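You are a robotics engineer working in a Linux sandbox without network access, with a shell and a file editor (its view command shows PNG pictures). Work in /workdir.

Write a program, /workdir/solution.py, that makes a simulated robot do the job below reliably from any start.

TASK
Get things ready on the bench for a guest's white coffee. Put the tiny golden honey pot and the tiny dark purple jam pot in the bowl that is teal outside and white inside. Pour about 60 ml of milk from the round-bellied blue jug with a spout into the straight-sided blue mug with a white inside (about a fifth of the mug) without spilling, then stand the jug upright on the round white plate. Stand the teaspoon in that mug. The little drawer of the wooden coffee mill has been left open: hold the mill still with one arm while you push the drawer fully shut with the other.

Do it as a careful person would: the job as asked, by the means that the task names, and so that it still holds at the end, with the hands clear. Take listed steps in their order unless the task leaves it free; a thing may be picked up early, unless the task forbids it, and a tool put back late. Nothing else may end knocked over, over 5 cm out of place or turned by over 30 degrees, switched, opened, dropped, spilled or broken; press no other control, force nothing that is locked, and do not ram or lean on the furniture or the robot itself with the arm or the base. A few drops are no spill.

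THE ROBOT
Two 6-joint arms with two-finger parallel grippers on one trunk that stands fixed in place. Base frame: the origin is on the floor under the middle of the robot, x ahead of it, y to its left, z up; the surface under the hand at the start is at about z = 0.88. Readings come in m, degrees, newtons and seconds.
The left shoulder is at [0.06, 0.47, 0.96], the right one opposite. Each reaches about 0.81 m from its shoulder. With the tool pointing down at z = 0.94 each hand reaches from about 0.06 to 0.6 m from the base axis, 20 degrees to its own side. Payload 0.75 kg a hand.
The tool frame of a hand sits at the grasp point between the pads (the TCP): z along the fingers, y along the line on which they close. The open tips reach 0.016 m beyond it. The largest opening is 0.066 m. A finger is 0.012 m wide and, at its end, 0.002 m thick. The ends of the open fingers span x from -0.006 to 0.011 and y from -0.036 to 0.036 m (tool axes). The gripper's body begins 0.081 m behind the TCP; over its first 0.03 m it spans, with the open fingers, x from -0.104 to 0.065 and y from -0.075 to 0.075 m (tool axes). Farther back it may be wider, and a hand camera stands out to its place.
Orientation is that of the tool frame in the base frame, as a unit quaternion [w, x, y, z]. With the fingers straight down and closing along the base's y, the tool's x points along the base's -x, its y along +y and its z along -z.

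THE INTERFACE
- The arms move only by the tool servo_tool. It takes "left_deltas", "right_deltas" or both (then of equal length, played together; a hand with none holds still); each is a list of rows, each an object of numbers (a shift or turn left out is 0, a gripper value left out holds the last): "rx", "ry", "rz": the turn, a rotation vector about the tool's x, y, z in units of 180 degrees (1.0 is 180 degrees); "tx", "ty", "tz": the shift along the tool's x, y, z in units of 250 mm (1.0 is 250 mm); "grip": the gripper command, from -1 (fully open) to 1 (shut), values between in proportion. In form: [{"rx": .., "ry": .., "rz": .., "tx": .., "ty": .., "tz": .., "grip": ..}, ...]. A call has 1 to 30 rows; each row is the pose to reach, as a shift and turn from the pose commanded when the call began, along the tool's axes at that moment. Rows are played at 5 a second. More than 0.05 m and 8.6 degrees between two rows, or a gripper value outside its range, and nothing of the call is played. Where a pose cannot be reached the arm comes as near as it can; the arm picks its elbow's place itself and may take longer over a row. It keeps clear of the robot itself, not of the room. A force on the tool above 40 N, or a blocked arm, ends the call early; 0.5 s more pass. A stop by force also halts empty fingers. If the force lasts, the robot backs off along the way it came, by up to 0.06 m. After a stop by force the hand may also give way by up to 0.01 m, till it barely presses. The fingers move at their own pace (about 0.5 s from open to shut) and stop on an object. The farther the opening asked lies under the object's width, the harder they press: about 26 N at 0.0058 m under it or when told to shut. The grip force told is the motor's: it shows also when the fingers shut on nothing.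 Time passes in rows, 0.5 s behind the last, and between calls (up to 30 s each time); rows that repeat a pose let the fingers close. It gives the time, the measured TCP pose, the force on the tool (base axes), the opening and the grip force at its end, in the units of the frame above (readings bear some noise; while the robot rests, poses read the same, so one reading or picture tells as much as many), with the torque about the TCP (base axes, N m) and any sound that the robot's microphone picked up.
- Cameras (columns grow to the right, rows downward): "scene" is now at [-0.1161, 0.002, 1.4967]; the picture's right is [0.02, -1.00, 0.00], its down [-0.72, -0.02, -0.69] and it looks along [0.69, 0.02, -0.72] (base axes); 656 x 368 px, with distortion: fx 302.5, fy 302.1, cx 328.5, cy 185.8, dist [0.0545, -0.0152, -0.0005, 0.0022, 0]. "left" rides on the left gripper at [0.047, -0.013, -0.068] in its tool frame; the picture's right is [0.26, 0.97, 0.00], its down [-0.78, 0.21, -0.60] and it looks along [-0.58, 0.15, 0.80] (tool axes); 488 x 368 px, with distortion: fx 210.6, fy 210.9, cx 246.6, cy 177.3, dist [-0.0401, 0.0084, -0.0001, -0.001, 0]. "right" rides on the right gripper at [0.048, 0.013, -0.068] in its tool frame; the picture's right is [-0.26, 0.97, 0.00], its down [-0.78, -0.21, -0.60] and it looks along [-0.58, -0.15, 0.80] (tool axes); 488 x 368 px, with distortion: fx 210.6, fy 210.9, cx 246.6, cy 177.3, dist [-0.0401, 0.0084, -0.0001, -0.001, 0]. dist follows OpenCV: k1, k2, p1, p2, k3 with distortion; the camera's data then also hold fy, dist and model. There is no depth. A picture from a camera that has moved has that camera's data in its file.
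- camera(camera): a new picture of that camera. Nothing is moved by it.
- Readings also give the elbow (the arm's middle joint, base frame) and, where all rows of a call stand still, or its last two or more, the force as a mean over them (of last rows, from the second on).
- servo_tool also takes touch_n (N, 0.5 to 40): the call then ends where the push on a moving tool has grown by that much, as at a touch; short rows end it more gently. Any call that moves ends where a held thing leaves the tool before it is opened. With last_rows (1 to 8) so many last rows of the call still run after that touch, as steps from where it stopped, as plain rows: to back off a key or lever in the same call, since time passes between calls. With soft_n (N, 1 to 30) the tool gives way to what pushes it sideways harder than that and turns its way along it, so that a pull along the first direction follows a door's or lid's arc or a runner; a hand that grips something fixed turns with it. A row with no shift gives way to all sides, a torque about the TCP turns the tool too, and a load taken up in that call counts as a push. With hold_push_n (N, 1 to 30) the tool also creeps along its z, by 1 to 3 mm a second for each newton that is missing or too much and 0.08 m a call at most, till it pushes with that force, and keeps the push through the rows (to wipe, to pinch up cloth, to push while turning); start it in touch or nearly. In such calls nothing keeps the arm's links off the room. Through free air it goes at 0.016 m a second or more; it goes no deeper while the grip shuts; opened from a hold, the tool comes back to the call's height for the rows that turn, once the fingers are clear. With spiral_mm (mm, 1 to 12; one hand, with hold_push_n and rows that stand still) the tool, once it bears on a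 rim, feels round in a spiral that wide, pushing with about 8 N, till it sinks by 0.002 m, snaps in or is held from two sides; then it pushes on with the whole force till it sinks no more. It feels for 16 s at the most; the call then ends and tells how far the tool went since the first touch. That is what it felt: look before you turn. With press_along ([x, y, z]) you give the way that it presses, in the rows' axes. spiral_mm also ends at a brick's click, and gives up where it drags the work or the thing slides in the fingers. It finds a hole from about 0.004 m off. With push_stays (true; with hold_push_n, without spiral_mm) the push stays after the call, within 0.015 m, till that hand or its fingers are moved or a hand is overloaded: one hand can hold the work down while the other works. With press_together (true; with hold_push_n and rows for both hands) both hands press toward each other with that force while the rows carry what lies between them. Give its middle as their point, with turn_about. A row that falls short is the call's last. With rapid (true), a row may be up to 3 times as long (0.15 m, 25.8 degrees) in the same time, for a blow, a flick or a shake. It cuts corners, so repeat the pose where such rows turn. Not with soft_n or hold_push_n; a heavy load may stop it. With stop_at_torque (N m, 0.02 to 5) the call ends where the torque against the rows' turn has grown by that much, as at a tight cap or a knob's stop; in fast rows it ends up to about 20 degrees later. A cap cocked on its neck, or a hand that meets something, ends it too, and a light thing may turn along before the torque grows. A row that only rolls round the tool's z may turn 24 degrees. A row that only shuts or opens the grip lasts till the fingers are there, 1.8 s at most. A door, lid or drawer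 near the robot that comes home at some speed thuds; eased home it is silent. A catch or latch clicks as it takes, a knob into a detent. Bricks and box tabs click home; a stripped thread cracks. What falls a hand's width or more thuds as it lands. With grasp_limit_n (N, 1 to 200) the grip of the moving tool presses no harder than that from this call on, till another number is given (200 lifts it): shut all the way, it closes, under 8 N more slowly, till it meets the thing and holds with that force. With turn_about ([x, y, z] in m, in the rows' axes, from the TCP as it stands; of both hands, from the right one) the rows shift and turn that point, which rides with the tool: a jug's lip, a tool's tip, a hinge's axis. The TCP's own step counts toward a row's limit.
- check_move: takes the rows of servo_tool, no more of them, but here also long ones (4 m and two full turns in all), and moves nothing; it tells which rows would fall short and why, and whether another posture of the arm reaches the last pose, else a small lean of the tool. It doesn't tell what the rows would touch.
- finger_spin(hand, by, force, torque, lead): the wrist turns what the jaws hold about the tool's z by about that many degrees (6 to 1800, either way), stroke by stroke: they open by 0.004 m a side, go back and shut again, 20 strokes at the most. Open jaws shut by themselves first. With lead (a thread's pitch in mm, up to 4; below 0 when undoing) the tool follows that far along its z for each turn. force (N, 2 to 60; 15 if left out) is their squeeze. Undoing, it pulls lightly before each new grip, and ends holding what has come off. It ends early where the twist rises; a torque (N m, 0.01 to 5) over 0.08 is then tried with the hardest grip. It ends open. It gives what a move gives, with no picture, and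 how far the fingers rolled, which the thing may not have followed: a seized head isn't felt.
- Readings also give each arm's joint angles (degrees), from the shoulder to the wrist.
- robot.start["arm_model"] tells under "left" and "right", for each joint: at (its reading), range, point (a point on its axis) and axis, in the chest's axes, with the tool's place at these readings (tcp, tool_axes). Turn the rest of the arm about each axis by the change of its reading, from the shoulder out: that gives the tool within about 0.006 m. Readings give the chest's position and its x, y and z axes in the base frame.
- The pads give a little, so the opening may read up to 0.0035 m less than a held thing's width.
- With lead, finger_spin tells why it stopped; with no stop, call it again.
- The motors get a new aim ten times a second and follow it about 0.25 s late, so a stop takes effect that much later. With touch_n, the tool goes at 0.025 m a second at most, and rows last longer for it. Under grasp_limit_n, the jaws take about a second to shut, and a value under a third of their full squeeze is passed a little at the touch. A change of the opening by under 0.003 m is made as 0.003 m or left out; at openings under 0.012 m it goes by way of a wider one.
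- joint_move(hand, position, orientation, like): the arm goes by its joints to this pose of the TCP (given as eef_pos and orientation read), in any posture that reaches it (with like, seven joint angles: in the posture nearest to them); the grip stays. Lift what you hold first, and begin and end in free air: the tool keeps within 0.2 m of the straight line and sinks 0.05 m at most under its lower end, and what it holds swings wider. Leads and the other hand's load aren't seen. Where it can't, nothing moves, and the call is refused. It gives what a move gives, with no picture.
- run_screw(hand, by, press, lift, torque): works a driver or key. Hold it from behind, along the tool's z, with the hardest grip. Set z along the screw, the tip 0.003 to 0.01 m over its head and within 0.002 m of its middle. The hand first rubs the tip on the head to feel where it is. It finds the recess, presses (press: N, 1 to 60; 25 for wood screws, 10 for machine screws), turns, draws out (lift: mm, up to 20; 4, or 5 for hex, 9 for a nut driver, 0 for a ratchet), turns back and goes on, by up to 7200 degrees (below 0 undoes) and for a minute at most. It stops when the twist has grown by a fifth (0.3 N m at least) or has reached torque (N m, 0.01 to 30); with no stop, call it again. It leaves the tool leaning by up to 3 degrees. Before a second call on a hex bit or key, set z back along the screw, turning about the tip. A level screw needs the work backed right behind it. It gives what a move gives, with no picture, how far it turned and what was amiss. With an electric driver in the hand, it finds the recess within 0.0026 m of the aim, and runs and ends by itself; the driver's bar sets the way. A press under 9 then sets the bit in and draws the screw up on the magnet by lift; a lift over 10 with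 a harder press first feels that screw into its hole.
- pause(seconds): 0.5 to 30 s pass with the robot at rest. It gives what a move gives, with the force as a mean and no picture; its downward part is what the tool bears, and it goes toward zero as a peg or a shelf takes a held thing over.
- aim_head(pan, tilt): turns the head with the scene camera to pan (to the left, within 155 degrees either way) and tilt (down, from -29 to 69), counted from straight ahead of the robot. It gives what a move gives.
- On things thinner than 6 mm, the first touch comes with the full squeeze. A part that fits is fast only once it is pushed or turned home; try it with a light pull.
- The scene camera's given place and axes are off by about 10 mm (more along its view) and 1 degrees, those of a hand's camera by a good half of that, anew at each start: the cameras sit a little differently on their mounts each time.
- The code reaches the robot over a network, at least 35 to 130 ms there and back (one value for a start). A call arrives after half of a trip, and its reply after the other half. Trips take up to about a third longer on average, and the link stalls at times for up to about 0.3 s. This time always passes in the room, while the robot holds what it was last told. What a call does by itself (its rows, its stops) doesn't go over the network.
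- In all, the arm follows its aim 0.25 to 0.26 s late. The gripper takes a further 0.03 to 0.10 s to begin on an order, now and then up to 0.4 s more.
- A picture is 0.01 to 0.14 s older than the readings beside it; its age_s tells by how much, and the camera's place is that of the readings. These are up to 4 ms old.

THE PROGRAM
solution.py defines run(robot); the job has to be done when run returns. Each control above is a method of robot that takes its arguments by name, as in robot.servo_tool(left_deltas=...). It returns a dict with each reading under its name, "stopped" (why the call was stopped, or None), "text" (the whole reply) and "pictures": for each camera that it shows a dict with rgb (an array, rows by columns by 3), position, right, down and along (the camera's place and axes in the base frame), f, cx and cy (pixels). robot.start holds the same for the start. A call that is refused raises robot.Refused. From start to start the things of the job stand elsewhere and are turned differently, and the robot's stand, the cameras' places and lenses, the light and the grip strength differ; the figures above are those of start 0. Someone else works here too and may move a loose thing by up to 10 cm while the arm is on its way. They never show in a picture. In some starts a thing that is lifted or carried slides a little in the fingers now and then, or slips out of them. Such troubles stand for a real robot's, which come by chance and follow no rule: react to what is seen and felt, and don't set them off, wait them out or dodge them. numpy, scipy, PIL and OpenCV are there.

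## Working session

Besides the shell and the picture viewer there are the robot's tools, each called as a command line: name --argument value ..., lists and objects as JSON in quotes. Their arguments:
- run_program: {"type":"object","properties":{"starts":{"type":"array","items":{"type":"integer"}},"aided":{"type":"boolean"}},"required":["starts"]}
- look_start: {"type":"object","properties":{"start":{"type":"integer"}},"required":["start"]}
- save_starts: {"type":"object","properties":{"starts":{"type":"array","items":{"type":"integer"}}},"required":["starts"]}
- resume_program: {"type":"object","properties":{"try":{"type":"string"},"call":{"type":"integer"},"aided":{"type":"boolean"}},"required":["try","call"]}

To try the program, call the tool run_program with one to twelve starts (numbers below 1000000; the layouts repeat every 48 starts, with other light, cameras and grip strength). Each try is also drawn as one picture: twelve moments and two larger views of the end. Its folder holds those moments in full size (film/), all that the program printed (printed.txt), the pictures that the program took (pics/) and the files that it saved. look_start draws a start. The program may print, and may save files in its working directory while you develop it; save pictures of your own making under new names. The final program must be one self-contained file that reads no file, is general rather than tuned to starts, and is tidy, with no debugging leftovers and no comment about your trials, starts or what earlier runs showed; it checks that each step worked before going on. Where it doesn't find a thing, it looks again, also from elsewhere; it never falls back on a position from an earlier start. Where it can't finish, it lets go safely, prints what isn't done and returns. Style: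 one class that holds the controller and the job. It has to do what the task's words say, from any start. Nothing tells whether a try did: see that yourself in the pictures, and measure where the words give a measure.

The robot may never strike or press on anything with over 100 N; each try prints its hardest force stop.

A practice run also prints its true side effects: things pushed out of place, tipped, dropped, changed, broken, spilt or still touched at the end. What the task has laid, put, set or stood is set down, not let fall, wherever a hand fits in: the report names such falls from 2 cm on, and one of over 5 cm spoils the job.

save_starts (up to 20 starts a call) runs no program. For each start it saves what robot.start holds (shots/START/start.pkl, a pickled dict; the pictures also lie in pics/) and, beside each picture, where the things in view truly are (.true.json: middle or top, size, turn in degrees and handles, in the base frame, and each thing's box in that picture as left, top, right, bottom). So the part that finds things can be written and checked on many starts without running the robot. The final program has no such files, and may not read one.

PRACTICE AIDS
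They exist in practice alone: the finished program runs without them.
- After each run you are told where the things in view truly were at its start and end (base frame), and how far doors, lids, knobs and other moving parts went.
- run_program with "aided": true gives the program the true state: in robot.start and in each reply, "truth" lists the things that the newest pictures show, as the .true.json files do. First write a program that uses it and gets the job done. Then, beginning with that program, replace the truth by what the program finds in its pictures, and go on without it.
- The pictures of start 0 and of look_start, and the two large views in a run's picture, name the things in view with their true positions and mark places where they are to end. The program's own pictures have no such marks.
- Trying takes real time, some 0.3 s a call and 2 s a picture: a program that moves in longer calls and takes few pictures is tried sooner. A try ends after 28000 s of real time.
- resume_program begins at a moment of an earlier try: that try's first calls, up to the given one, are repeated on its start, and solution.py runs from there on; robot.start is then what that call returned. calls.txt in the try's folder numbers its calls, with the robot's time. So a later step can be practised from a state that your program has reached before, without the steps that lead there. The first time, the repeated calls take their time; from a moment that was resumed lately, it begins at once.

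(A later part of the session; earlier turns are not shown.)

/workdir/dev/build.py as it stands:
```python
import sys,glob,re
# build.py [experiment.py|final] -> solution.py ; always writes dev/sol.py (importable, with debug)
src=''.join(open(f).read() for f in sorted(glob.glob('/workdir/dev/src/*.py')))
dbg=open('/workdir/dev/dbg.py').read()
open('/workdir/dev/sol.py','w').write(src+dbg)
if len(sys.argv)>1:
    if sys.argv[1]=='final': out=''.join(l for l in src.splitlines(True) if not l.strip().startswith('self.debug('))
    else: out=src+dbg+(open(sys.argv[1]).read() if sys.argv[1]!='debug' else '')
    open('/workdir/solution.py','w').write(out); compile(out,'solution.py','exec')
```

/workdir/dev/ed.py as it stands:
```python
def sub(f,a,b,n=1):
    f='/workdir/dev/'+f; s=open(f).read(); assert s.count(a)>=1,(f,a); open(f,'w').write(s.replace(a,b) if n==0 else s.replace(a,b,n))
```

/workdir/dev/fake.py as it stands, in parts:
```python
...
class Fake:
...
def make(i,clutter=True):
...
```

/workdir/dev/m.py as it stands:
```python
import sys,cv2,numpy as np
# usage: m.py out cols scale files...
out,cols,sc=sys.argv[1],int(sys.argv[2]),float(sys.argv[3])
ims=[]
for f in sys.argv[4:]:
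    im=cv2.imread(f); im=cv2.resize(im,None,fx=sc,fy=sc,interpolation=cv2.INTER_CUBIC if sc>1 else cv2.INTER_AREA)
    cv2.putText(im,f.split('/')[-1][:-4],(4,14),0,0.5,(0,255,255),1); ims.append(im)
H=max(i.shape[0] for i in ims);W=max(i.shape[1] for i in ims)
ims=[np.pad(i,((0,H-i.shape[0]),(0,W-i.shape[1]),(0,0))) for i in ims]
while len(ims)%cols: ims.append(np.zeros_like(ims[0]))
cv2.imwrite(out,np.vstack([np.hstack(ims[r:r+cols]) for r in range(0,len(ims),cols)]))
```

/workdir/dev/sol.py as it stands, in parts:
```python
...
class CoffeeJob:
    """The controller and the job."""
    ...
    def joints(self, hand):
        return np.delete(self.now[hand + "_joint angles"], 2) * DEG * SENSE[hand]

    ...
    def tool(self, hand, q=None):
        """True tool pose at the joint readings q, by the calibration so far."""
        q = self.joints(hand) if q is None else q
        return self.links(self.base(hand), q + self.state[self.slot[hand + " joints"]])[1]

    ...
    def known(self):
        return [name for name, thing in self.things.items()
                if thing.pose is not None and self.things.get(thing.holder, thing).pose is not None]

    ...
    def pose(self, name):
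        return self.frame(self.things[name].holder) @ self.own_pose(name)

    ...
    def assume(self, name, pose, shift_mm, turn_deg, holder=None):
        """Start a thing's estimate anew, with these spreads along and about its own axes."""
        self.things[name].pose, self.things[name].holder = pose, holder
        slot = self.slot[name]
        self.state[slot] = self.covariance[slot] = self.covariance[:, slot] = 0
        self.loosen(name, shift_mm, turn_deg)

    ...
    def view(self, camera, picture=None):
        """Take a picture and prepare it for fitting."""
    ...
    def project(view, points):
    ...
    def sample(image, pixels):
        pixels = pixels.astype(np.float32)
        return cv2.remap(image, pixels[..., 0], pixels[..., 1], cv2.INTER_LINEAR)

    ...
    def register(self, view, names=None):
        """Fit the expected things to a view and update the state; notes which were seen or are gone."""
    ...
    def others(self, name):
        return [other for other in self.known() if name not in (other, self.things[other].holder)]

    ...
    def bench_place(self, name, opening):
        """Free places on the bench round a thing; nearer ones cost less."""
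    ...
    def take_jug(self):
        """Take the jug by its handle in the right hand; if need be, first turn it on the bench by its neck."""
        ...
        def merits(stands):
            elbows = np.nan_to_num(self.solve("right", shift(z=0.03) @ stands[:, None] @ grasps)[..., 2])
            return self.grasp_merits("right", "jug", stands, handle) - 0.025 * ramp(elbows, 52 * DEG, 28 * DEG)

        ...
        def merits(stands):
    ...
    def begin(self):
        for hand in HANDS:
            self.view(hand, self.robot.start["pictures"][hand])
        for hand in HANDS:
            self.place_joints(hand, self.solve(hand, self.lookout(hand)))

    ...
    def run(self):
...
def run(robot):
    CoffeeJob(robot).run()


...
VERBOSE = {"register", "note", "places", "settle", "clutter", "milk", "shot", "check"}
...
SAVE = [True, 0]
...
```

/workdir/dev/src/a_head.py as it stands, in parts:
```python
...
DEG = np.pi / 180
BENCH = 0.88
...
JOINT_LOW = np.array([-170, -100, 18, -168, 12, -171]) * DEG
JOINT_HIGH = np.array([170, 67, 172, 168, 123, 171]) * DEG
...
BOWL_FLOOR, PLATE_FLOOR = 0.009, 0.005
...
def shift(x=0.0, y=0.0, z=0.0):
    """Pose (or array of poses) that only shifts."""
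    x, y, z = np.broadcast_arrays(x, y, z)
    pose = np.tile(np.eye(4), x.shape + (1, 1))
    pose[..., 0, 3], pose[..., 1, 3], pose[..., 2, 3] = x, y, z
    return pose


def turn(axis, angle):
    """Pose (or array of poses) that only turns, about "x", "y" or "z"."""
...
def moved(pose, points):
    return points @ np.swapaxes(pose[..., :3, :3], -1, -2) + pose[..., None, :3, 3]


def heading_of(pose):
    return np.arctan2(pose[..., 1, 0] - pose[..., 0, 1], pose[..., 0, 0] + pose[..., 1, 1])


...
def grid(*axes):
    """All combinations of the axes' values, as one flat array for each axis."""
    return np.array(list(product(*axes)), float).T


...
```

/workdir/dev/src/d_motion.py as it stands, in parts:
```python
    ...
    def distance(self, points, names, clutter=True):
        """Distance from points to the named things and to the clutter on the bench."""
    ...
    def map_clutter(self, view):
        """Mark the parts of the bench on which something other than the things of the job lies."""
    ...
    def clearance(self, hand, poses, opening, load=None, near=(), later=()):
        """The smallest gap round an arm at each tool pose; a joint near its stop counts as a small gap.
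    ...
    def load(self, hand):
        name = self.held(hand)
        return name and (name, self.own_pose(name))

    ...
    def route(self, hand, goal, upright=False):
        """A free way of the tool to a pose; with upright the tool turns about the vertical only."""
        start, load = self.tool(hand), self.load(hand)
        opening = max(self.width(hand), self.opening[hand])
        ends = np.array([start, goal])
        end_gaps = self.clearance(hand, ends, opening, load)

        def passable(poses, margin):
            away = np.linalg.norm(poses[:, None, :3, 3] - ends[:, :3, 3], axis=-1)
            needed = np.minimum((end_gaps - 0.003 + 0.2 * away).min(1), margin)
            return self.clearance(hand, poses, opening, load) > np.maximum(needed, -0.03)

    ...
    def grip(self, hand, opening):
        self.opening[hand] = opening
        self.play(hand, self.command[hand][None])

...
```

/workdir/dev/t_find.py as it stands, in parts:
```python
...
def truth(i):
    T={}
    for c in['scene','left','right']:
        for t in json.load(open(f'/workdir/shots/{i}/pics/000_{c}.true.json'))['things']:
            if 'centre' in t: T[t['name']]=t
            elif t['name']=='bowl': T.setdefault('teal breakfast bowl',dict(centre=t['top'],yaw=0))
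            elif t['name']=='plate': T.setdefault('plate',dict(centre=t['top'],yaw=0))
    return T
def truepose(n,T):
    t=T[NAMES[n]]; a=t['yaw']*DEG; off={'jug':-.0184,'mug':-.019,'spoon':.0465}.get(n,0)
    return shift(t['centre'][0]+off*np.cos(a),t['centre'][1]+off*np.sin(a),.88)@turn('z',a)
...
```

```bash
cd /workdir/dev; python3 - <<'EOF'
from ed import sub
sub('src/d_motion.py','''        start, load = self.tool(hand), self.load(hand)
''','''        start, load = self.tool(hand, np.clip(self.joints(hand), JOINT_LOW + DEG, JOINT_HIGH - DEG)), self.load(hand)
''')
EOF
python3 build.py debug; cat > t_mv.py <<'EOF'
# dry run with one thing displaced by 5..10 cm
from fake import *
import sys,io,contextlib
sol.VERBOSE.clear(); sol.VERBOSE.add('note'); sol.SAVE[0]=False
what=sys.argv[1].split(','); seeds=range(int(sys.argv[2]),int(sys.argv[3]))
def rim(J,n):
    P=[]
    for nn in ([n,'drawer'] if n=='mill' else [n]):
        pts=np.concatenate([p for c,p in J.things[nn].pieces]); P.append(moved(J.pose(nn),pts))
    return np.concatenate(P)
for s in seeds:
    rs=np.random.default_rng(s); i=s%48
    if i in (7,38): continue
    J,R=make(i); n=what[rs.integers(len(what))]; P=J.pose(n)
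    for k in range(200):
        a=rs.random()*6.283; d=rs.uniform(.05,.1); J.assume(n,shift(d*np.cos(a),d*np.sin(a))@P@turn('z',rs.normal()*.15),0,0)
        pts=rim(J,n); pts[:,2]=np.minimum(pts[:,2],BENCH+.03)
        if J.distance(pts,J.others(n)).min()>.012 and J.pose(n)[0,3]>J.bench_front-.01: break
    else: print(s,n,'no place'); continue
    at=J.pose(n)[:2,3].round(3)
    t=time.process_time(); o=io.StringIO()
    with contextlib.redirect_stdout(o): J.run()
    L=o.getvalue().splitlines()
    pick=lambda k:[l.split(k)[1] for l in L if k in l]
    m=lambda k,c:' '.join(x.strip()[:c] for x in pick(k))
    if len(sys.argv)>4: print('\n'.join(L))
    print(s,n,at,f"t={R.t:.0f} cpu={time.process_time()-t:.0f} q3={R.minq:.0f}",'J',m('choose jug',1),m('pour plan',7),'S',m('choose spoon',1),'M',m('mill plan',9)[:20],*sorted(set(pick('TROUBLE'))),L[-1] if L[-1]!='All done.' else '',flush=True)
EOF
export OMP_NUM_THREADS=1; python3 t_mv.py mill 0 2 2>&1 | tail; (python3 t_mv.py mill 2 48 > j1.txt 2>&1 & python3 t_mv.py jug,mug,plate,spoon,bowl,honey,jam 48 110 > j2.txt 2>&1; wait); cat j1.txt | cut -c1-200 | head -50; grep -c . j2.txt; awk 'length>75' j2.txt | cut -c1-220
```

```text
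0 mill [0.531 0.094] t=193 cpu=4 q3=42 J l 0.0123  S l M 0.0259 le 
1 mill [0.667 0.122] t=170 cpu=2 q3=28 J  0.007 [ S l M 0.0036 ri 
2 mill [0.64  0.101] t=170 cpu=3 q3=32 J  0.0077  S r M 0.0202 le 
3 mill [0.558 0.093] t=187 cpu=4 q3=34 J r 0.0114  S l M 0.027 lef 
4 mill [0.651 0.044] t=164 cpu=2 q3=43 J  0.0073  S r M 0.0242 le 
5 mill [0.538 0.111] t=193 cpu=3 q3=33 J l 0.0073  S l M 0.0265 le 
6 mill [0.588 0.097] t=203 cpu=3 q3=33 J l 0.0053  S l M 0.0254 le 
8 mill [0.598 0.058] t=187 cpu=4 q3=33 J l 0.0122  S l M 0.0205 le 
9 mill [0.591 0.013] t=177 cpu=3 q3=46 J r 0.0094  S r M 0.0266 le 
10 mill [0.595 0.177] t=194 cpu=3 q3=32 J l 0.0058  S l M 0.0206 le 
11 mill [0.58  0.078] t=190 cpu=3 q3=43 J l 0.0071  S r M 0.0264 le 
12 mill [0.646 0.122] t=195 cpu=5 q3=42 J l 0.0073  S l M 0.0224 le 
13 mill [ 0.478 -0.061] t=161 cpu=2 q3=38 J  0.0013  S r M 0.0225 ri 
14 mill [ 0.512 -0.052] t=189 cpu=3 q3=42 J r 0.0054  S r M 0.0253 le 
15 mill [0.608 0.001] t=175 cpu=3 q3=39 J r 0.009 [ S r M 0.0256 le 
16 mill [0.584 0.07 ] t=168 cpu=3 q3=39 J  0.0122  S l M 0.0254 le 
17 mill [0.621 0.089] t=168 cpu=3 q3=46 J  0.0127  S r M 0.022 lef 
18 mill [0.685 0.159] t=188 cpu=2 q3=37 J l -0.001  S l M   there is no room for both hands at the mill Not done: shut the mill's drawer.
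19 mill [0.577 0.072] t=172 cpu=3 q3=45 J  0.0047  S l M 0.0195 ri 
20 mill [0.564 0.104] t=185 cpu=4 q3=38 J l 0.0098  S l M 0.0259 le 
21 mill [0.586 0.114] t=192 cpu=3 q3=38 J l 0.0098  S l M 0.0254 le 
22 mill [0.483 0.087] t=182 cpu=3 q3=49 J l 0.0066  S r M 0.0186 ri 
23 mill [0.672 0.13 ] t=153 cpu=2 q3=38 J l 0.0084  S l M   there is no room for both hands at the mill Not done: shut the mill's drawer.
24 mill [0.498 0.042] t=190 cpu=4 q3=34 J r 0.0113  S l M 0.0281 le 
25 mill [0.483 0.036] t=204 cpu=3 q3=46 J l 0.0069  S l M 0.0216 ri 
26 mill [0.583 0.058] t=188 cpu=3 q3=41 J r 0.0119  S l M 0.019 rig 
27 mill [0.61  0.114] t=202 cpu=3 q3=48 J l 0.0061  S l M 0.0248 le 
28 mill [0.542 0.044] t=191 cpu=4 q3=44 J r 0.0102  S l M 0.0276 le 
29 mill [0.672 0.133] t=157 cpu=3 q3=40 J l 0.0026  S l M   there is no room for both hands at the mill Not done: shut the mill's drawer.
30 mill [0.565 0.033] t=199 cpu=3 q3=39 J l 0.0099  S l M 0.0249 le 
31 mill [0.587 0.081] t=194 cpu=4 q3=45 J l 0.0123  S l M 0.0255 le 
32 mill [0.603 0.128] t=159 cpu=3 q3=51 J  0.0102  S r M 0.025 lef 
33 mill [0.551 0.054] t=175 cpu=3 q3=48 J  0.0047  S r M 0.0268 le 
34 mill [0.603 0.07 ] t=172 cpu=3 q3=47 J  0.0126  S l M 0.026 lef 
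35 mill [0.51  0.175] t=172 cpu=3 q3=39 J  0.0098  S l M 0.0217 le 
36 mill [0.623 0.029] t=189 cpu=3 q3=33 J l 0.0074  S l M 0.0236 le 
37 mill [0.69  0.116] t=206 cpu=3 q3=33 J l 0.0125  S l M 0.0126 ri 
39 mill [0.522 0.046] t=196 cpu=4 q3=34 J r 0.0112  S l M 0.0276 le 
40 mill [0.529 0.091] t=209 cpu=4 q3=32 J r 0.0094  S l M 0.0264 le 
41 mill [0.621 0.133] t=189 cpu=4 q3=40 J l 0.0077  S l M 0.025 lef 
42 mill [0.602 0.001] t=169 cpu=2 q3=33 J  0.0076  S l M 0.0205 ri 
43 mill [0.634 0.124] t=187 cpu=3 q3=38 J l 0.0105  S l M 0.0207 le 
44 mill [0.652 0.151] t=173 cpu=2 q3=37 J  0.0097  S l M 0.015 rig 
45 mill [0.512 0.018] t=167 cpu=3 q3=40 J  -0.002  S r M 0.027 lef 
46 mill [0.605 0.103] t=199 cpu=3 q3=33 J l 0.0075  S l M 0.0254 le 
47 mill [0.675 0.143] t=197 cpu=3 q3=25 J l 0.0062  S l M -0.0017 r 
59
68 spoon [ 0.314 -0.094] t=79 cpu=5 q3=55 J l l l l l l l l  S r r r r M 0.0124 ri  no hand has room to move the jug  no hand has room to move the spoon Not done: pour the milk; stand the jug on the plate; stand the teas
102 spoon [ 0.416 -0.173] t=88 cpu=4 q3=51 J l l l l l l l l  S r r r r M 0.0207 ri  no hand has room to move the jug  no hand has room to move the spoon Not done: pour the milk; stand the jug on the plate; stand the tea
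```

```bash
cd /workdir; ls runs/016_start95 | head -20; ls runs | wc -l
```

```text
calls.txt
clutter.png
film
film.png
log.txt
ov_001_left.jpg
ov_002_right.jpg
ov_003_scene.jpg
ov_004_scene.jpg
ov_005_left.jpg
ov_006_right.jpg
ov_007_scene.jpg
ov_008_left.jpg
ov_009_right.jpg
ov_010_scene.jpg
ov_011_left.jpg
ov_012_right.jpg
ov_013_scene.jpg
ov_014_left.jpg
ov_015_right.jpg
61
```

```bash
cd /workdir
for d in runs/015* runs/016*; do echo $d $(grep -h "places" $d/log.txt | sed -n '1p;$p' | grep -o "mill[^;]*" | cut -c1-40 | tr '\n' '|'); done; grep -h -m1 places runs/016_start95/log.txt; cat dev/dbg.py | head -80
```

```text
runs/015_start0 mill=[554. 27.]/-102 drawer=[496. 39.]|mill=[559. 28.]/-102 drawer=[553. 29.]|
runs/015_start16 mill=[508. 80.]/-96 drawer=[449. 86.]/|mill=[508. 82.]/-97 drawer=[453. 88.]/|
runs/015_start3 mill=[506. 70.]/-25 drawer=[480. 16.]/|mill=[511. 72.]/-22 drawer=[509. 67.]/|
runs/015_start47 mill=[595. 123.]/-123 drawer=[546. 155.]|mill=[602. 118.]/-124 drawer=[599. 120.]|
runs/016_start103 mill=[603. 63.]/-90 drawer=[544. 63.]/|mill=[ 444. -486.]/-2 drawer=[ 443. -513|
runs/016_start106 mill=[548. 113.]/-21 drawer=[527. 58.]/|mill=[552. 117.]/-18 drawer=[551. 114.]/|
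runs/016_start66 mill=[596. 122.]/-89 drawer=[534. 122.]/|mill=[597. 131.]/-77 drawer=[594. 130.]/|
runs/016_start71 mill=[608. 95.]/-21 drawer=[586. 40.]/|mill=[608. 102.]/-15 drawer=[607. 97.]/|
runs/016_start85 mill=[637. 129.]/-109 drawer=[581. 149.]|mill=[640. 128.]/-110 drawer=[636. 129.]|
runs/016_start90 mill=[595. 69.]/-152 drawer=[568. 120.]|mill=[599. 64.]/-152 drawer=[596. 68.]|
runs/016_start95 mill=[601. 116.]/-124 drawer=[553. 149.]|mill=[603. 117.]/-125 drawer=[600. 119.]|
runs/016_start99 mill=[509. 69.]/-25 drawer=[484. 14.]/|mill=[442. 90.]/-17 drawer=[441. 86.]/|
  places plate=[ 458. -259.]/0 bowl=[375. 492.]/-0 mug=[481. -67.]/-170 jug=[408.  32.]/-1 mill=[601. 116.]/-124 drawer=[553. 149.]/-124 honey=[340. 369.]/0 jam=[429. 182.]/0 spoon=[ 367. -146.]/-89


import time, pickle
np.set_printoptions(suppress=True, linewidth=200)
VERBOSE = {"register", "note", "places", "settle", "clutter", "milk", "shot", "check"}
REC = []
LOG = [None]
def say(*a):
    if LOG[0] is None: print(*a)
    else: print(*a, file=LOG[0], flush=True)
SAVE = [True, 0]
def _overlay(self, view):
    im = cv2.resize(np.ascontiguousarray(view.lens["rgb"][:, :, ::-1]), None, fx=2, fy=2, interpolation=cv2.INTER_CUBIC)
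    hulls = self.scenery(view, self.known())
    if view.camera in HANDS: hulls += self.finger_hulls(view, 1) + self.finger_hulls(view, -1)
    idx, pts, px, n = self.outline(view, hulls, self.screen(view, False))
    for i, p in zip(idx, px):
        im[int(p[1] * 2 + .5):int(p[1] * 2 + 2), int(p[0] * 2 + .5):int(p[0] * 2 + 2)] = (0, 255, 0) if hulls[i].name in view.seen or hulls[i].name == "fingers" else (0, 0, 255)
    return im
def _debug(self, kind, *a):
    if kind not in VERBOSE: return
    if kind == "register":
        view = a[0]; SAVE[1] += 1
        say(f"  [{SAVE[1]}] t={self.now['time']} cpu={time.process_time():.0f} {view.camera}", " ".join(f"{k}:{v:.2f}" for k, v in view.seen.items()), "GONE" if view.gone else "", *view.gone)
        if SAVE[0]: cv2.imwrite(f"ov_{SAVE[1]:03d}_{view.camera}.jpg", _overlay(self, view))
    elif kind == "note": say(f" t={self.now['time']}", *a)
    elif kind == "milk":
        view, level, strength, clear = a
        say(f"  MILK [{SAVE[1]}] level {level/MM:.1f} ml {(level-MUG_FLOOR)*np.pi*MUG_RADIUS**2*1e6:.0f} strength {strength.max():.3f} lowest {6+clear.any(1).argmax()/2} clear {clear[34].mean():.2f} tilt {np.arccos(self.pose('jug')[2,2])/DEG:.1f}")
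        REC.append(("milk", view.lens, view.pose, {n: self.pose(n) for n in self.known()}, self.misleading(view, "mug"))); pickle.dump(REC, open("rec.pkl", "wb"))
    elif kind == "shot":
        view = self.view(a[0]); view.seen = {}; SAVE[1] += 1; cv2.imwrite(f"ov_{SAVE[1]:03d}_shot_{a[1]}.jpg", _overlay(self, view))
        REC.append((a[1], view.lens, view.pose, {n: self.pose(n) for n in self.known()}, self.screen(view))); pickle.dump(REC, open("rec.pkl", "wb"))
    elif kind == "check":
        say(f"  CHECK [{SAVE[1]}] {a[1]} {a[2]:.3f}"); view = a[0]
        REC.append((a[1], view.lens, view.pose, {n: self.pose(n) for n in self.known()}, self.screen(view))); pickle.dump(REC, open("rec.pkl", "wb"))
    elif kind == "places": say("  places", *[f"{n}={(self.pose(n)[:2,3]*1e3).round()}/{heading_of(self.pose(n))/DEG:.0f}" for n in self.known()])
    elif kind == "clutter":
        if SAVE[0]: cv2.imwrite("clutter.png", np.uint8(np.clip(self.clutter.gap * 3000, 0, 255))[::-1, ::-1])
    else: say("   ", kind, *[x.camera if isinstance(x, Record) else x for x in a])
CoffeeJob.debug = _debug

import copy
SNAP = []
_register = CoffeeJob.register
def _snap(self, view, names=None):
    if SAVE[0] and LOG[0] is not None:
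        SNAP.append(dict(i=SAVE[1] + 1, n=getattr(self.robot, "n", 0), names=names, state=self.state.copy(), covariance=np.float32(self.covariance), camera=view.camera,
            given=view.given, lens={k: v for k, v in view.lens.items() if k != "rgb"}, bench=dict(self.bench_colour),
            things={n: (t.pose, t.holder) for n, t in self.things.items()}, now={k: v for k, v in self.now.items() if k not in ("pictures", "text", "truth", "arm_model")}))
    return _register(self, view, names)
CoffeeJob.register = _snap

class Spy:
    def __init__(s, robot): s.rb = robot; s.start = robot.start; s.Refused = robot.Refused; s.n = 0; s.watch = None; s.rec = []
    def __getattr__(s, name):
        def call(**k):
            r = getattr(s.rb, name)(**k); s.n += 1; s.rec.append((name, k, r if name != "camera" else dict(r, pictures={c: {a: b for a, b in p.items() if a != "rgb"} for c, p in r["pictures"].items()})))
            if name != "camera":
                h = k.get("hand") or ("left" if "left_deltas" in k else "right")
                odd = [l for l in r["text"].splitlines() if not l.startswith(("time", "left_", "right_", "chest", "head pan")) and "joints allow" not in l and "truth" not in l]
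                say(f"      #{s.n} {name[:5]} {h[0]} n={len(k.get(h + '_deltas', []))} t={r['time']} p={r[h + '_eef_pos']} w={r[h + '_width']} g={r[h + '_gripper_force']} F={r[h + '_ft_force']} q={np.delete(r[h + '_joint angles'], 2).round().astype(int).tolist()}", r["stopped"] or "", *odd)
            if name != "camera" and "truth" in s.start and s.watch:
                T = s.rb.camera(camera="scene").get("truth", [])
                say("        TRUE", *[f"{t['name'][-6:]} {t.get('centre')} y{t.get('yaw')} t{t.get('tilt')}" if "now" not in t else f"{t['name'][-6:]} {t['now']}" for t in T if s.watch in t["name"]])
            return r
        return call

def run(robot):
    LOG[0] = open("log.txt", "w")
    try: CoffeeJob(Spy(robot)).run()
    finally: pickle.dump(SNAP, open("snap.pkl", "wb"))
```

```bash
cd /workdir/dev; export OMP_NUM_THREADS=1; python3 - <<'EOF'
from ed import sub
sub('t_mv.py',"    return np.concatenate(P)\n","        if nn=='spoon': P.append(moved(J.pose(nn),J.things[nn].balls[:,:3]))\n    return np.concatenate(P)\n")
EOF
(python3 t_mv.py spoon 48 96 > j1.txt 2>&1 & python3 t_mv.py mug,jug 96 144 > j2.txt 2>&1; wait); grep -c . j1.txt j2.txt; awk 'length>75' j1.txt j2.txt | cut -c1-260
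```

```text
j1.txt:46
j2.txt:46
53 spoon [ 0.361 -0.139] t=79 cpu=5 q3=27 J r r r r r r r r  S r r r r M 0.0196 le  no hand has room to move the jug  no hand has room to move the spoon Not done: pour the milk; stand the jug on the plate; stand the teaspoon in the mug.
68 spoon [ 0.314 -0.094] t=79 cpu=5 q3=55 J l l l l l l l l  S r r r r M 0.0124 ri  no hand has room to move the jug  no hand has room to move the spoon Not done: pour the milk; stand the jug on the plate; stand the teaspoon in the mug.
75 spoon [ 0.366 -0.076] t=77 cpu=4 q3=38 J l l l l l l l l  S r r r r M 0.0142 ri  no hand has room to move the jug  no hand has room to move the spoon Not done: pour the milk; stand the jug on the plate; stand the teaspoon in the mug.
77 spoon [ 0.414 -0.072] t=46 cpu=4 q3=42 J l l l l l l l l  S r r r r M   no hand has room to move the jug  no hand has room to move the spoon  there is no room for both hands at the mill Not done: pour the milk; stand the jug on the plate; stand the teaspoon
114 mug [ 0.575 -0.024] t=110 cpu=1 q3=45 J   S r M 0.012 rig  the mug is out of reach Not done: pour the milk; stand the jug on the plate.
125 mug [ 0.571 -0.068] t=80 cpu=2 q3=42 J   S r M   the mug is out of reach  there is no room for both hands at the mill Not done: pour the milk; stand the jug on the plate; shut the mill's drawer.
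```

```bash
cd /workdir/dev; export OMP_NUM_THREADS=1; python3 t_mv.py spoon 53 54 v 2>&1 | cut -c1-200 | head -40; python3 - <<'EOF'
from fake import *
sol.VERBOSE.clear(); sol.SAVE[0]=False
for i in (5,20,27,29):
    J,R=make(i); print(i,*[f"{n}={(J.pose(n)[:2,3]*1e3).round()}/{heading_of(J.pose(n))/DEG:.0f}" for n in J.known()])
EOF
```

```text
 t=4 STEP put the honey pot in the bowl
 t=4 choose honey left 0.0197 [-0. -0. -1.] [-0. -1.  0.]
 t=9.2 gripped honey 0.04 0.1
 t=15.8 set down honey [-19.   0.   7.] [-0. -0.  1.]
 t=18.4 STEP put the jam pot in the bowl
 t=18.4 choose jam left 0.0183 [ 0.  0. -1.] [1. 0. 0.]
 t=23.4 gripped jam 0.04 0.1
 t=30.4 set down jam [25. -0.  7.] [-0. -0.  1.]
 t=33.0 STEP pour the milk
 t=36.2 prospects [0.007  0.0071 0.0089 0.0089 0.0075 0.0075]
 t=36.2 choose jug right -0.9881 [ 0.34  0.   -0.94] [0.94 0.   0.34]
 t=36.2 TROUBLE no hand has room to move the jug
At 36 s: no hand has room to move the jug.
 t=36.2 prospects [0.007  0.0071 0.0089 0.0089 0.0075 0.0075]
 t=36.2 choose jug right -0.9881 [ 0.34  0.   -0.94] [0.94 0.   0.34]
 t=36.2 TROUBLE no hand has room to move the jug
 t=36.2 prospects [0.007  0.0071 0.0089 0.0089 0.0075 0.0075]
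 t=36.2 choose jug right -0.9881 [ 0.34  0.   -0.94] [0.94 0.   0.34]
 t=36.2 TROUBLE no hand has room to move the jug
 t=36.2 prospects [0.007  0.0071 0.0089 0.0089 0.0075 0.0075]
 t=36.2 choose jug right -0.9881 [ 0.34  0.   -0.94] [0.94 0.   0.34]
 t=36.2 TROUBLE no hand has room to move the jug
 t=36.2 STEP stand the jug on the plate
 t=36.2 prospects [0.007  0.0071 0.0089 0.0089 0.0075 0.0075]
 t=36.2 choose jug right -0.9881 [ 0.34  0.   -0.94] [0.94 0.   0.34]
 t=36.2 TROUBLE no hand has room to move the jug
At 36 s: no hand has room to move the jug.
 t=36.2 prospects [0.007  0.0071 0.0089 0.0089 0.0075 0.0075]
 t=36.2 choose jug right -0.9881 [ 0.34  0.   -0.94] [0.94 0.   0.34]
 t=36.2 TROUBLE no hand has room to move the jug
 t=36.2 prospects [0.007  0.0071 0.0089 0.0089 0.0075 0.0075]
 t=36.2 choose jug right -0.9881 [ 0.34  0.   -0.94] [0.94 0.   0.34]
 t=36.2 TROUBLE no hand has room to move the jug
 t=36.2 prospects [0.007  0.0071 0.0089 0.0089 0.0075 0.0075]
 t=36.2 choose jug right -0.9881 [ 0.34  0.   -0.94] [0.94 0.   0.34]
 t=36.2 TROUBLE no hand has room to move the jug
 t=36.2 STEP stand the teaspoon in the mug
 t=36.2 choose spoon right -0.9917 [-0.26  0.   -0.97] [ 0.97  0.   -0.26]
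 t=36.2 TROUBLE no hand has room to move the spoon
At 36 s: no hand has room to move the spoon.
5 plate=[ 460. -310.]/0 bowl=[455. 435.]/96 mug=[ 480. -130.]/-180 jug=[410. -20.]/0 mill=[550.  60.]/-90 drawer=[490.  60.]/-90 honey=[439. 269.]/179 jam=[512. 223.]/54 spoon=[ 370. -197.]/-90
20 plate=[ 410. -260.]/0 bowl=[415. 431.]/-65 mug=[430. -80.]/-180 jug=[360.  30.]/0 mill=[500. 110.]/-90 drawer=[440. 110.]/-90 honey=[357. 138.]/-118 jam=[489. 256.]/170 spoon=[ 320. -147.]/-90
27 plate=[ 460. -260.]/0 bowl=[461. 370.]/-78 mug=[480. -80.]/180 jug=[410.  30.]/-0 mill=[550. 110.]/-90 drawer=[490. 110.]/-90 honey=[392. 153.]/-42 jam=[538. 230.]/-113 spoon=[ 370. -147.]/-90
29 plate=[ 510. -260.]/0 bowl=[447. 389.]/-11 mug=[513. -69.]/7 jug=[460.  30.]/0 mill=[600. 110.]/-90 drawer=[540. 110.]/-90 honey=[508. 264.]/-125 jam=[585. 240.]/31 spoon=[ 420. -147.]/-90
```

```bash
cd /workdir/dev; export OMP_NUM_THREADS=1; cat > t_x.py <<'EOF'
from fake import *
sol.VERBOSE.clear(); sol.SAVE[0]=False
for i in range(48):
    if i in (7,38): continue
    J,R=make(i); J.begin()
    for n in ('honey','jam'): J.assume(n,shift(z=BOWL_FLOOR),0,0,'bowl')
    def rearr(name,grip,merits):
        place=J.bench_place(name,grip.opening); m=merits(place.goals)
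        xy=np.unique(place.goals[m>-.5][:,:2,3].round(3),axis=0)
        good=np.unique(place.goals[m>0][:,:2,3].round(3),axis=0)
        print(i,'front',round(J.bench_front,3),'jug',J.pose('jug')[:2,3].round(2),'here',merits(J.pose('jug')[None]).round(3),'free',len(place.goals),'feasible',(m>-.5).sum(),len(xy),'good',(m>0).sum(),len(good),'best',m.max().round(4),place.goals[m.argmax()][:2,3].round(3))
        raise RuntimeError
    J.rearrange=rearr
    try: J.take_jug()
    except RuntimeError: pass
EOF
python3 t_x.py 2>&1 | tail -40; python3 m.py /tmp/v.png 2 1 ../shots/5/pics/000_scene.png ../shots/20/pics/000_scene.png ../shots/27/pics/000_scene.png ../shots/29/pics/000_scene.png
```

```text
0 front 0.262 jug [0.26 0.07] here [-1.025] free 384 feasible 134 22 good 110 19 best 0.0131 [0.262 0.001]
3 front 0.27 jug [ 0.31 -0.02] here [-1.025] free 229 feasible 109 14 good 100 14 best 0.0131 [ 0.275 -0.02 ]
5 front 0.37 jug [ 0.41 -0.02] here [-1.025] free 13 feasible 8 1 good 7 1 best 0.0132 [ 0.375 -0.02 ]
6 front 0.37 jug [ 0.39 -0.  ] here [-1.025] free 18 feasible 10 2 good 10 2 best 0.013 [ 0.429 -0.037]
8 front 0.27 jug [ 0.33 -0.01] here [-1.025] free 242 feasible 109 16 good 99 16 best 0.013 [ 0.335 -0.043]
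9 front 0.297 jug [ 0.31 -0.07] here [-1.009] free 22 feasible 20 2 good 19 2 best 0.0131 [ 0.348 -0.073]
10 front 0.369 jug [0.37 0.07] here [-0.013] free 183 feasible 39 9 good 28 7 best 0.013 [0.373 0.04 ]
11 front 0.27 jug [0.29 0.06] here [-1.025] free 252 feasible 93 15 good 75 13 best 0.0131 [ 0.29 -0.01]
12 front 0.37 jug [0.41 0.03] here [-1.025] free 13 feasible 6 1 good 6 1 best 0.0125 [0.375 0.03 ]
14 front 0.255 jug [ 0.34 -0.08] here [-1.025] free 479 feasible 284 29 good 267 29 best 0.0132 [ 0.378 -0.116]
15 front 0.318 jug [ 0.33 -0.07] here [-1.016] free 33 feasible 22 3 good 21 3 best 0.0131 [ 0.369 -0.103]
18 front 0.42 jug [0.47 0.03] here [-0.023] free 12 feasible 5 1 good 5 1 best 0.0124 [0.43  0.027]
20 front 0.32 jug [0.36 0.03] here [-1.025] free 13 feasible 7 1 good 6 1 best 0.0131 [0.325 0.03 ]
21 front 0.27 jug [ 0.35 -0.01] here [-1.025] free 154 feasible 80 11 good 77 11 best 0.0131 [ 0.28  -0.013]
22 front 0.302 jug [0.3  0.08] here [-1.025] free 319 feasible 67 16 good 44 12 best 0.013 [0.302 0.083]
23 front 0.32 jug [0.37 0.11] here [-1.025] free 510 feasible 85 18 good 58 14 best 0.0131 [0.371 0.007]
24 front 0.27 jug [ 0.31 -0.02] here [-1.025] free 21 feasible 15 2 good 15 2 best 0.0131 [ 0.275 -0.02 ]
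25 front 0.27 jug [0.28 0.04] here [-1.025] free 370 feasible 130 22 good 106 21 best 0.0131 [0.279 0.001]
26 front 0.27 jug [ 0.31 -0.02] here [-1.025] free 266 feasible 114 16 good 106 16 best 0.0131 [ 0.278 -0.016]
27 front 0.37 jug [0.41 0.03] here [-1.025] free 13 feasible 6 1 good 6 1 best 0.0131 [0.375 0.03 ]
28 front 0.27 jug [ 0.28 -0.01] here [-1.025] free 73 feasible 37 6 good 35 6 best 0.0131 [ 0.281 -0.014]
29 front 0.42 jug [0.46 0.03] here [-1.025] free 13 feasible 5 1 good 5 1 best 0.013 [0.425 0.03 ]
30 front 0.306 jug [0.37 0.03] here [-1.021] free 325 feasible 123 19 good 103 17 best 0.0132 [ 0.333 -0.08 ]
31 front 0.268 jug [0.27 0.02] here [-1.025] free 202 feasible 95 13 good 82 13 best 0.013 [ 0.303 -0.018]
36 front 0.37 jug [ 0.41 -0.02] here [-1.025] free 13 feasible 8 1 good 7 1 best 0.0132 [ 0.375 -0.02 ]
37 front 0.32 jug [0.33 0.05] here [-1.025] free 335 feasible 85 19 good 58 15 best 0.0129 [0.334 0.054]
39 front 0.27 jug [ 0.31 -0.02] here [-1.025] free 22 feasible 17 2 good 17 2 best 0.0132 [ 0.275 -0.02 ]
40 front 0.27 jug [ 0.31 -0.02] here [-1.025] free 13 feasible 10 1 good 10 1 best 0.0132 [ 0.275 -0.02 ]
41 front 0.288 jug [0.35 0.03] here [-1.025] free 92 feasible 33 6 good 29 6 best 0.0132 [0.316 0.029]
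43 front 0.314 jug [0.36 0.03] here [-1.025] free 140 feasible 51 9 good 41 9 best 0.0131 [0.325 0.03 ]
46 front 0.37 jug [ 0.41 -0.02] here [-1.025] free 13 feasible 8 1 good 7 1 best 0.0132 [ 0.375 -0.02 ]
47 front 0.344 jug [0.41 0.03] here [-1.025] free 268 feasible 79 17 good 58 14 best 0.0129 [0.34 0.03]
```

View /tmp/v.png

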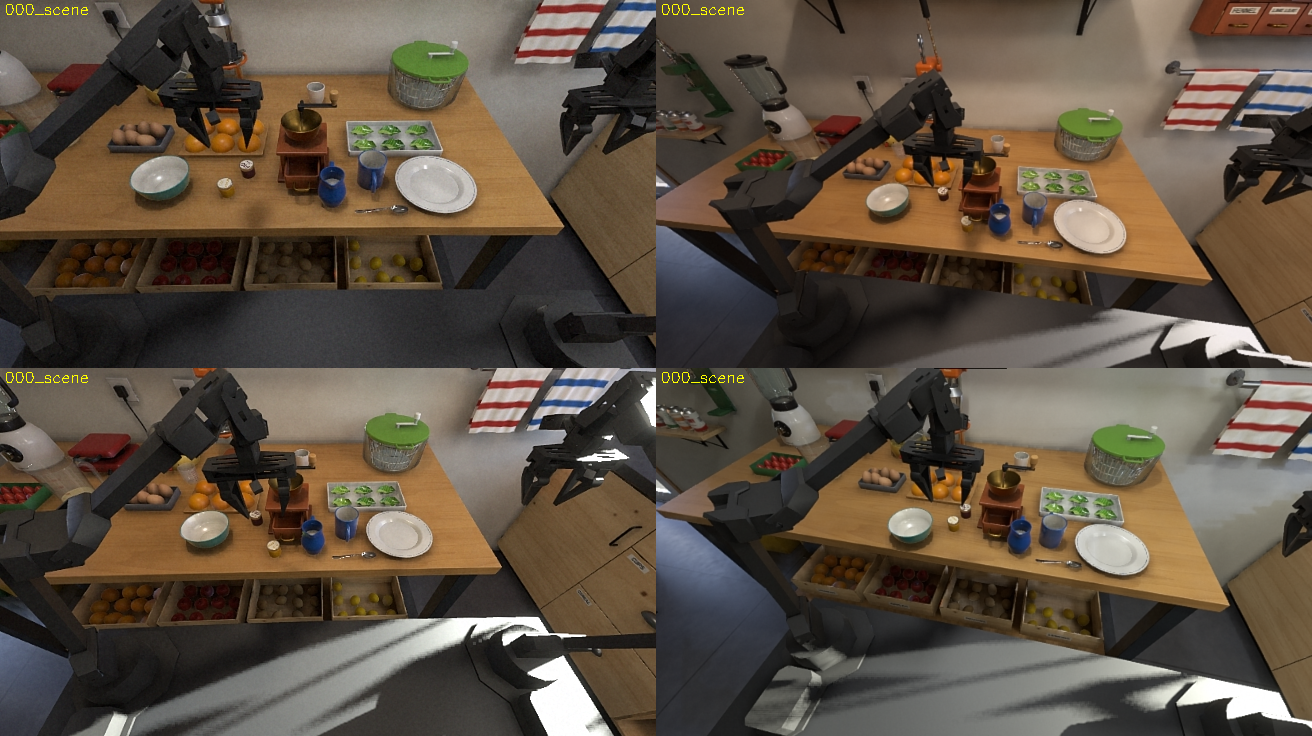

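```bash
cd /workdir/dev; export OMP_NUM_THREADS=1; cat > t_x.py <<'EOF'
from fake import *
sol.VERBOSE.clear(); sol.SAVE[0]=False
for i in (0,5,9,14,20,22,27,29,30,41,47):
    R=Fake(i); J=CoffeeJob(R); T=truth(i)
    for n in NAMES: J.assume(n,truepose(n,T),0,0)
    J.assume('drawer',shift(y=-.06),0,0,'mill')
    v=J.view('scene',R.start['pictures']['scene']); J.register(v); J.map_clutter(v)
    xs=np.arange(.14,.45,.002); ys=np.arange(-.5,-.4,.005)
    P=np.c_[grid(xs,ys).T,np.full(len(xs)*len(ys),BENCH)]
    px=J.project(v,P).reshape(len(xs),len(ys),2); L=np.median(np.log(J.sample(v.shade,px)[...,0]),1)
    d=L[2:]-L[:-2]; k=np.flatnonzero(d>.04)
    print(i,'front',round(J.bench_front,3),'edges',xs[1:-1][k].round(3)[-8:])
EOF
python3 t_x.py 2>&1 | tail -40
```

```text
/workdir/dev/t_x.py:10: RuntimeWarning: divide by zero encountered in log
  px=J.project(v,P).reshape(len(xs),len(ys),2); L=np.median(np.log(J.sample(v.shade,px)[...,0]),1)
/workdir/dev/t_x.py:11: RuntimeWarning: invalid value encountered in subtract
  d=L[2:]-L[:-2]; k=np.flatnonzero(d>.04)
0 front 0.262 edges [0.202 0.204 0.216 0.218 0.22  0.222 0.234 0.236]
5 front 0.37 edges [0.292 0.294 0.296 0.298 0.316 0.318 0.32  0.322]
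9 front 0.297 edges [0.246 0.248 0.25  0.252 0.266 0.268 0.27  0.272]
14 front 0.255 edges [0.22  0.222 0.246 0.248 0.256 0.258 0.26  0.262]
20 front 0.32 edges [0.246 0.248 0.25  0.252 0.266 0.268 0.27  0.272]
22 front 0.302 edges [0.27  0.272 0.274]
27 front 0.37 edges [0.292 0.294 0.296 0.298 0.316 0.318 0.32  0.322]
29 front 0.42 edges [0.34  0.342 0.344 0.346 0.366 0.368 0.37  0.372]
30 front 0.306 edges [0.246 0.248 0.25  0.252 0.266 0.268 0.27  0.272]
41 front 0.288 edges [0.246 0.248 0.25  0.252 0.266 0.268 0.27  0.272]
47 front 0.344 edges [0.294 0.296 0.298 0.3   0.316 0.318 0.32  0.322]
```

```bash
cd /workdir/dev; export OMP_NUM_THREADS=1; cat > t_x.py <<'EOF'
from fake import *
import warnings; warnings.simplefilter('ignore')
sol.VERBOSE.clear(); sol.SAVE[0]=False
out=[]
for i in range(60):
    R=Fake(i); J=CoffeeJob(R); T=truth(i)
    for n in NAMES: J.assume(n,truepose(n,T),0,0)
    J.assume('drawer',shift(y=-.06),0,0,'mill')
    v=J.view('scene',R.start['pictures']['scene']); J.register(v); J.map_clutter(v)
    xs=np.arange(.1,.6,.005); ys=np.arange(-.5,.1,.005)
    P=np.c_[grid(xs,ys).T,np.full(len(xs)*len(ys),BENCH)]
    px=J.project(v,P).reshape(len(xs),len(ys),2); B=np.median(J.sample(v.maps['bench'],px),1)>.3
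    e=xs[(xs<J.bench_front)&~B].max(initial=0)
    c={n:(J.pose(n)@shift(-.047*(n=='spoon')))[0,3] for n in NAMES}; n=min(c,key=c.get)
    out.append(f"{i}:{e:.3f} {J.bench_front-e:.3f} {n[:2]}{c[n]-e:.3f}")
print(' | '.join(out))
EOF
python3 t_x.py 2>&1 | tail -40
```

```text
0:0.190 0.072 ju0.072 | 1:0.240 0.095 ju0.095 | 2:0.275 0.059 ju0.101 | 3:0.195 0.075 sp0.075 | 4:0.245 0.075 sp0.075 | 5:0.260 0.110 sp0.110 | 6:0.315 0.055 sp0.055 | 7:0.365 0.041 ju0.041 | 8:0.180 0.090 sp0.090 | 9:0.195 0.102 ho0.102 | 10:0.275 0.094 ho0.094 | 11:0.175 0.095 sp0.095 | 12:0.275 0.095 sp0.095 | 13:0.180 0.082 ju0.082 | 14:0.155 0.100 ho0.110 | 15:0.210 0.108 ho0.108 | 16:0.180 0.090 sp0.090 | 17:0.175 0.068 ho0.068 | 18:0.300 0.120 sp0.120 | 19:0.175 0.095 sp0.095 | 20:0.240 0.080 sp0.080 | 21:0.175 0.095 sp0.095 | 22:0.245 0.057 ju0.057 | 23:0.245 0.075 sp0.075 | 24:0.190 0.080 sp0.080 | 25:0.195 0.075 sp0.075 | 26:0.195 0.075 sp0.075 | 27:0.315 0.055 sp0.055 | 28:0.195 0.075 sp0.075 | 29:0.300 0.120 sp0.120 | 30:0.215 0.091 ho0.091 | 31:0.185 0.083 ju0.083 | 32:0.240 0.074 ju0.074 | 33:0.245 0.075 sp0.075 | 34:0.180 0.090 sp0.090 | 35:0.240 0.048 ho0.048 | 36:0.315 0.055 sp0.055 | 37:0.240 0.080 sp0.080 | 38:0.240 0.115 ju0.115 | 39:0.200 0.070 sp0.070 | 40:0.195 0.075 sp0.075 | 41:0.245 0.043 ho0.043 | 42:0.245 0.110 ho0.110 | 43:0.240 0.074 ho0.074 | 44:0.240 0.080 sp0.080 | 45:0.195 0.075 sp0.075 | 46:0.230 0.140 sp0.140 | 47:0.290 0.054 ho0.054 | 48:0.195 0.067 ju0.067 | 49:0.240 0.095 ju0.095 | 50:0.245 0.089 ju0.131 | 51:0.195 0.075 sp0.075 | 52:0.210 0.110 sp0.110 | 53:0.240 0.130 sp0.130 | 54:0.270 0.100 sp0.100 | 55:0.285 0.121 ju0.121 | 56:0.190 0.080 sp0.080 | 57:0.195 0.102 ho0.102 | 58:0.290 0.079 ho0.079 | 59:0.190 0.080 sp0.080
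```

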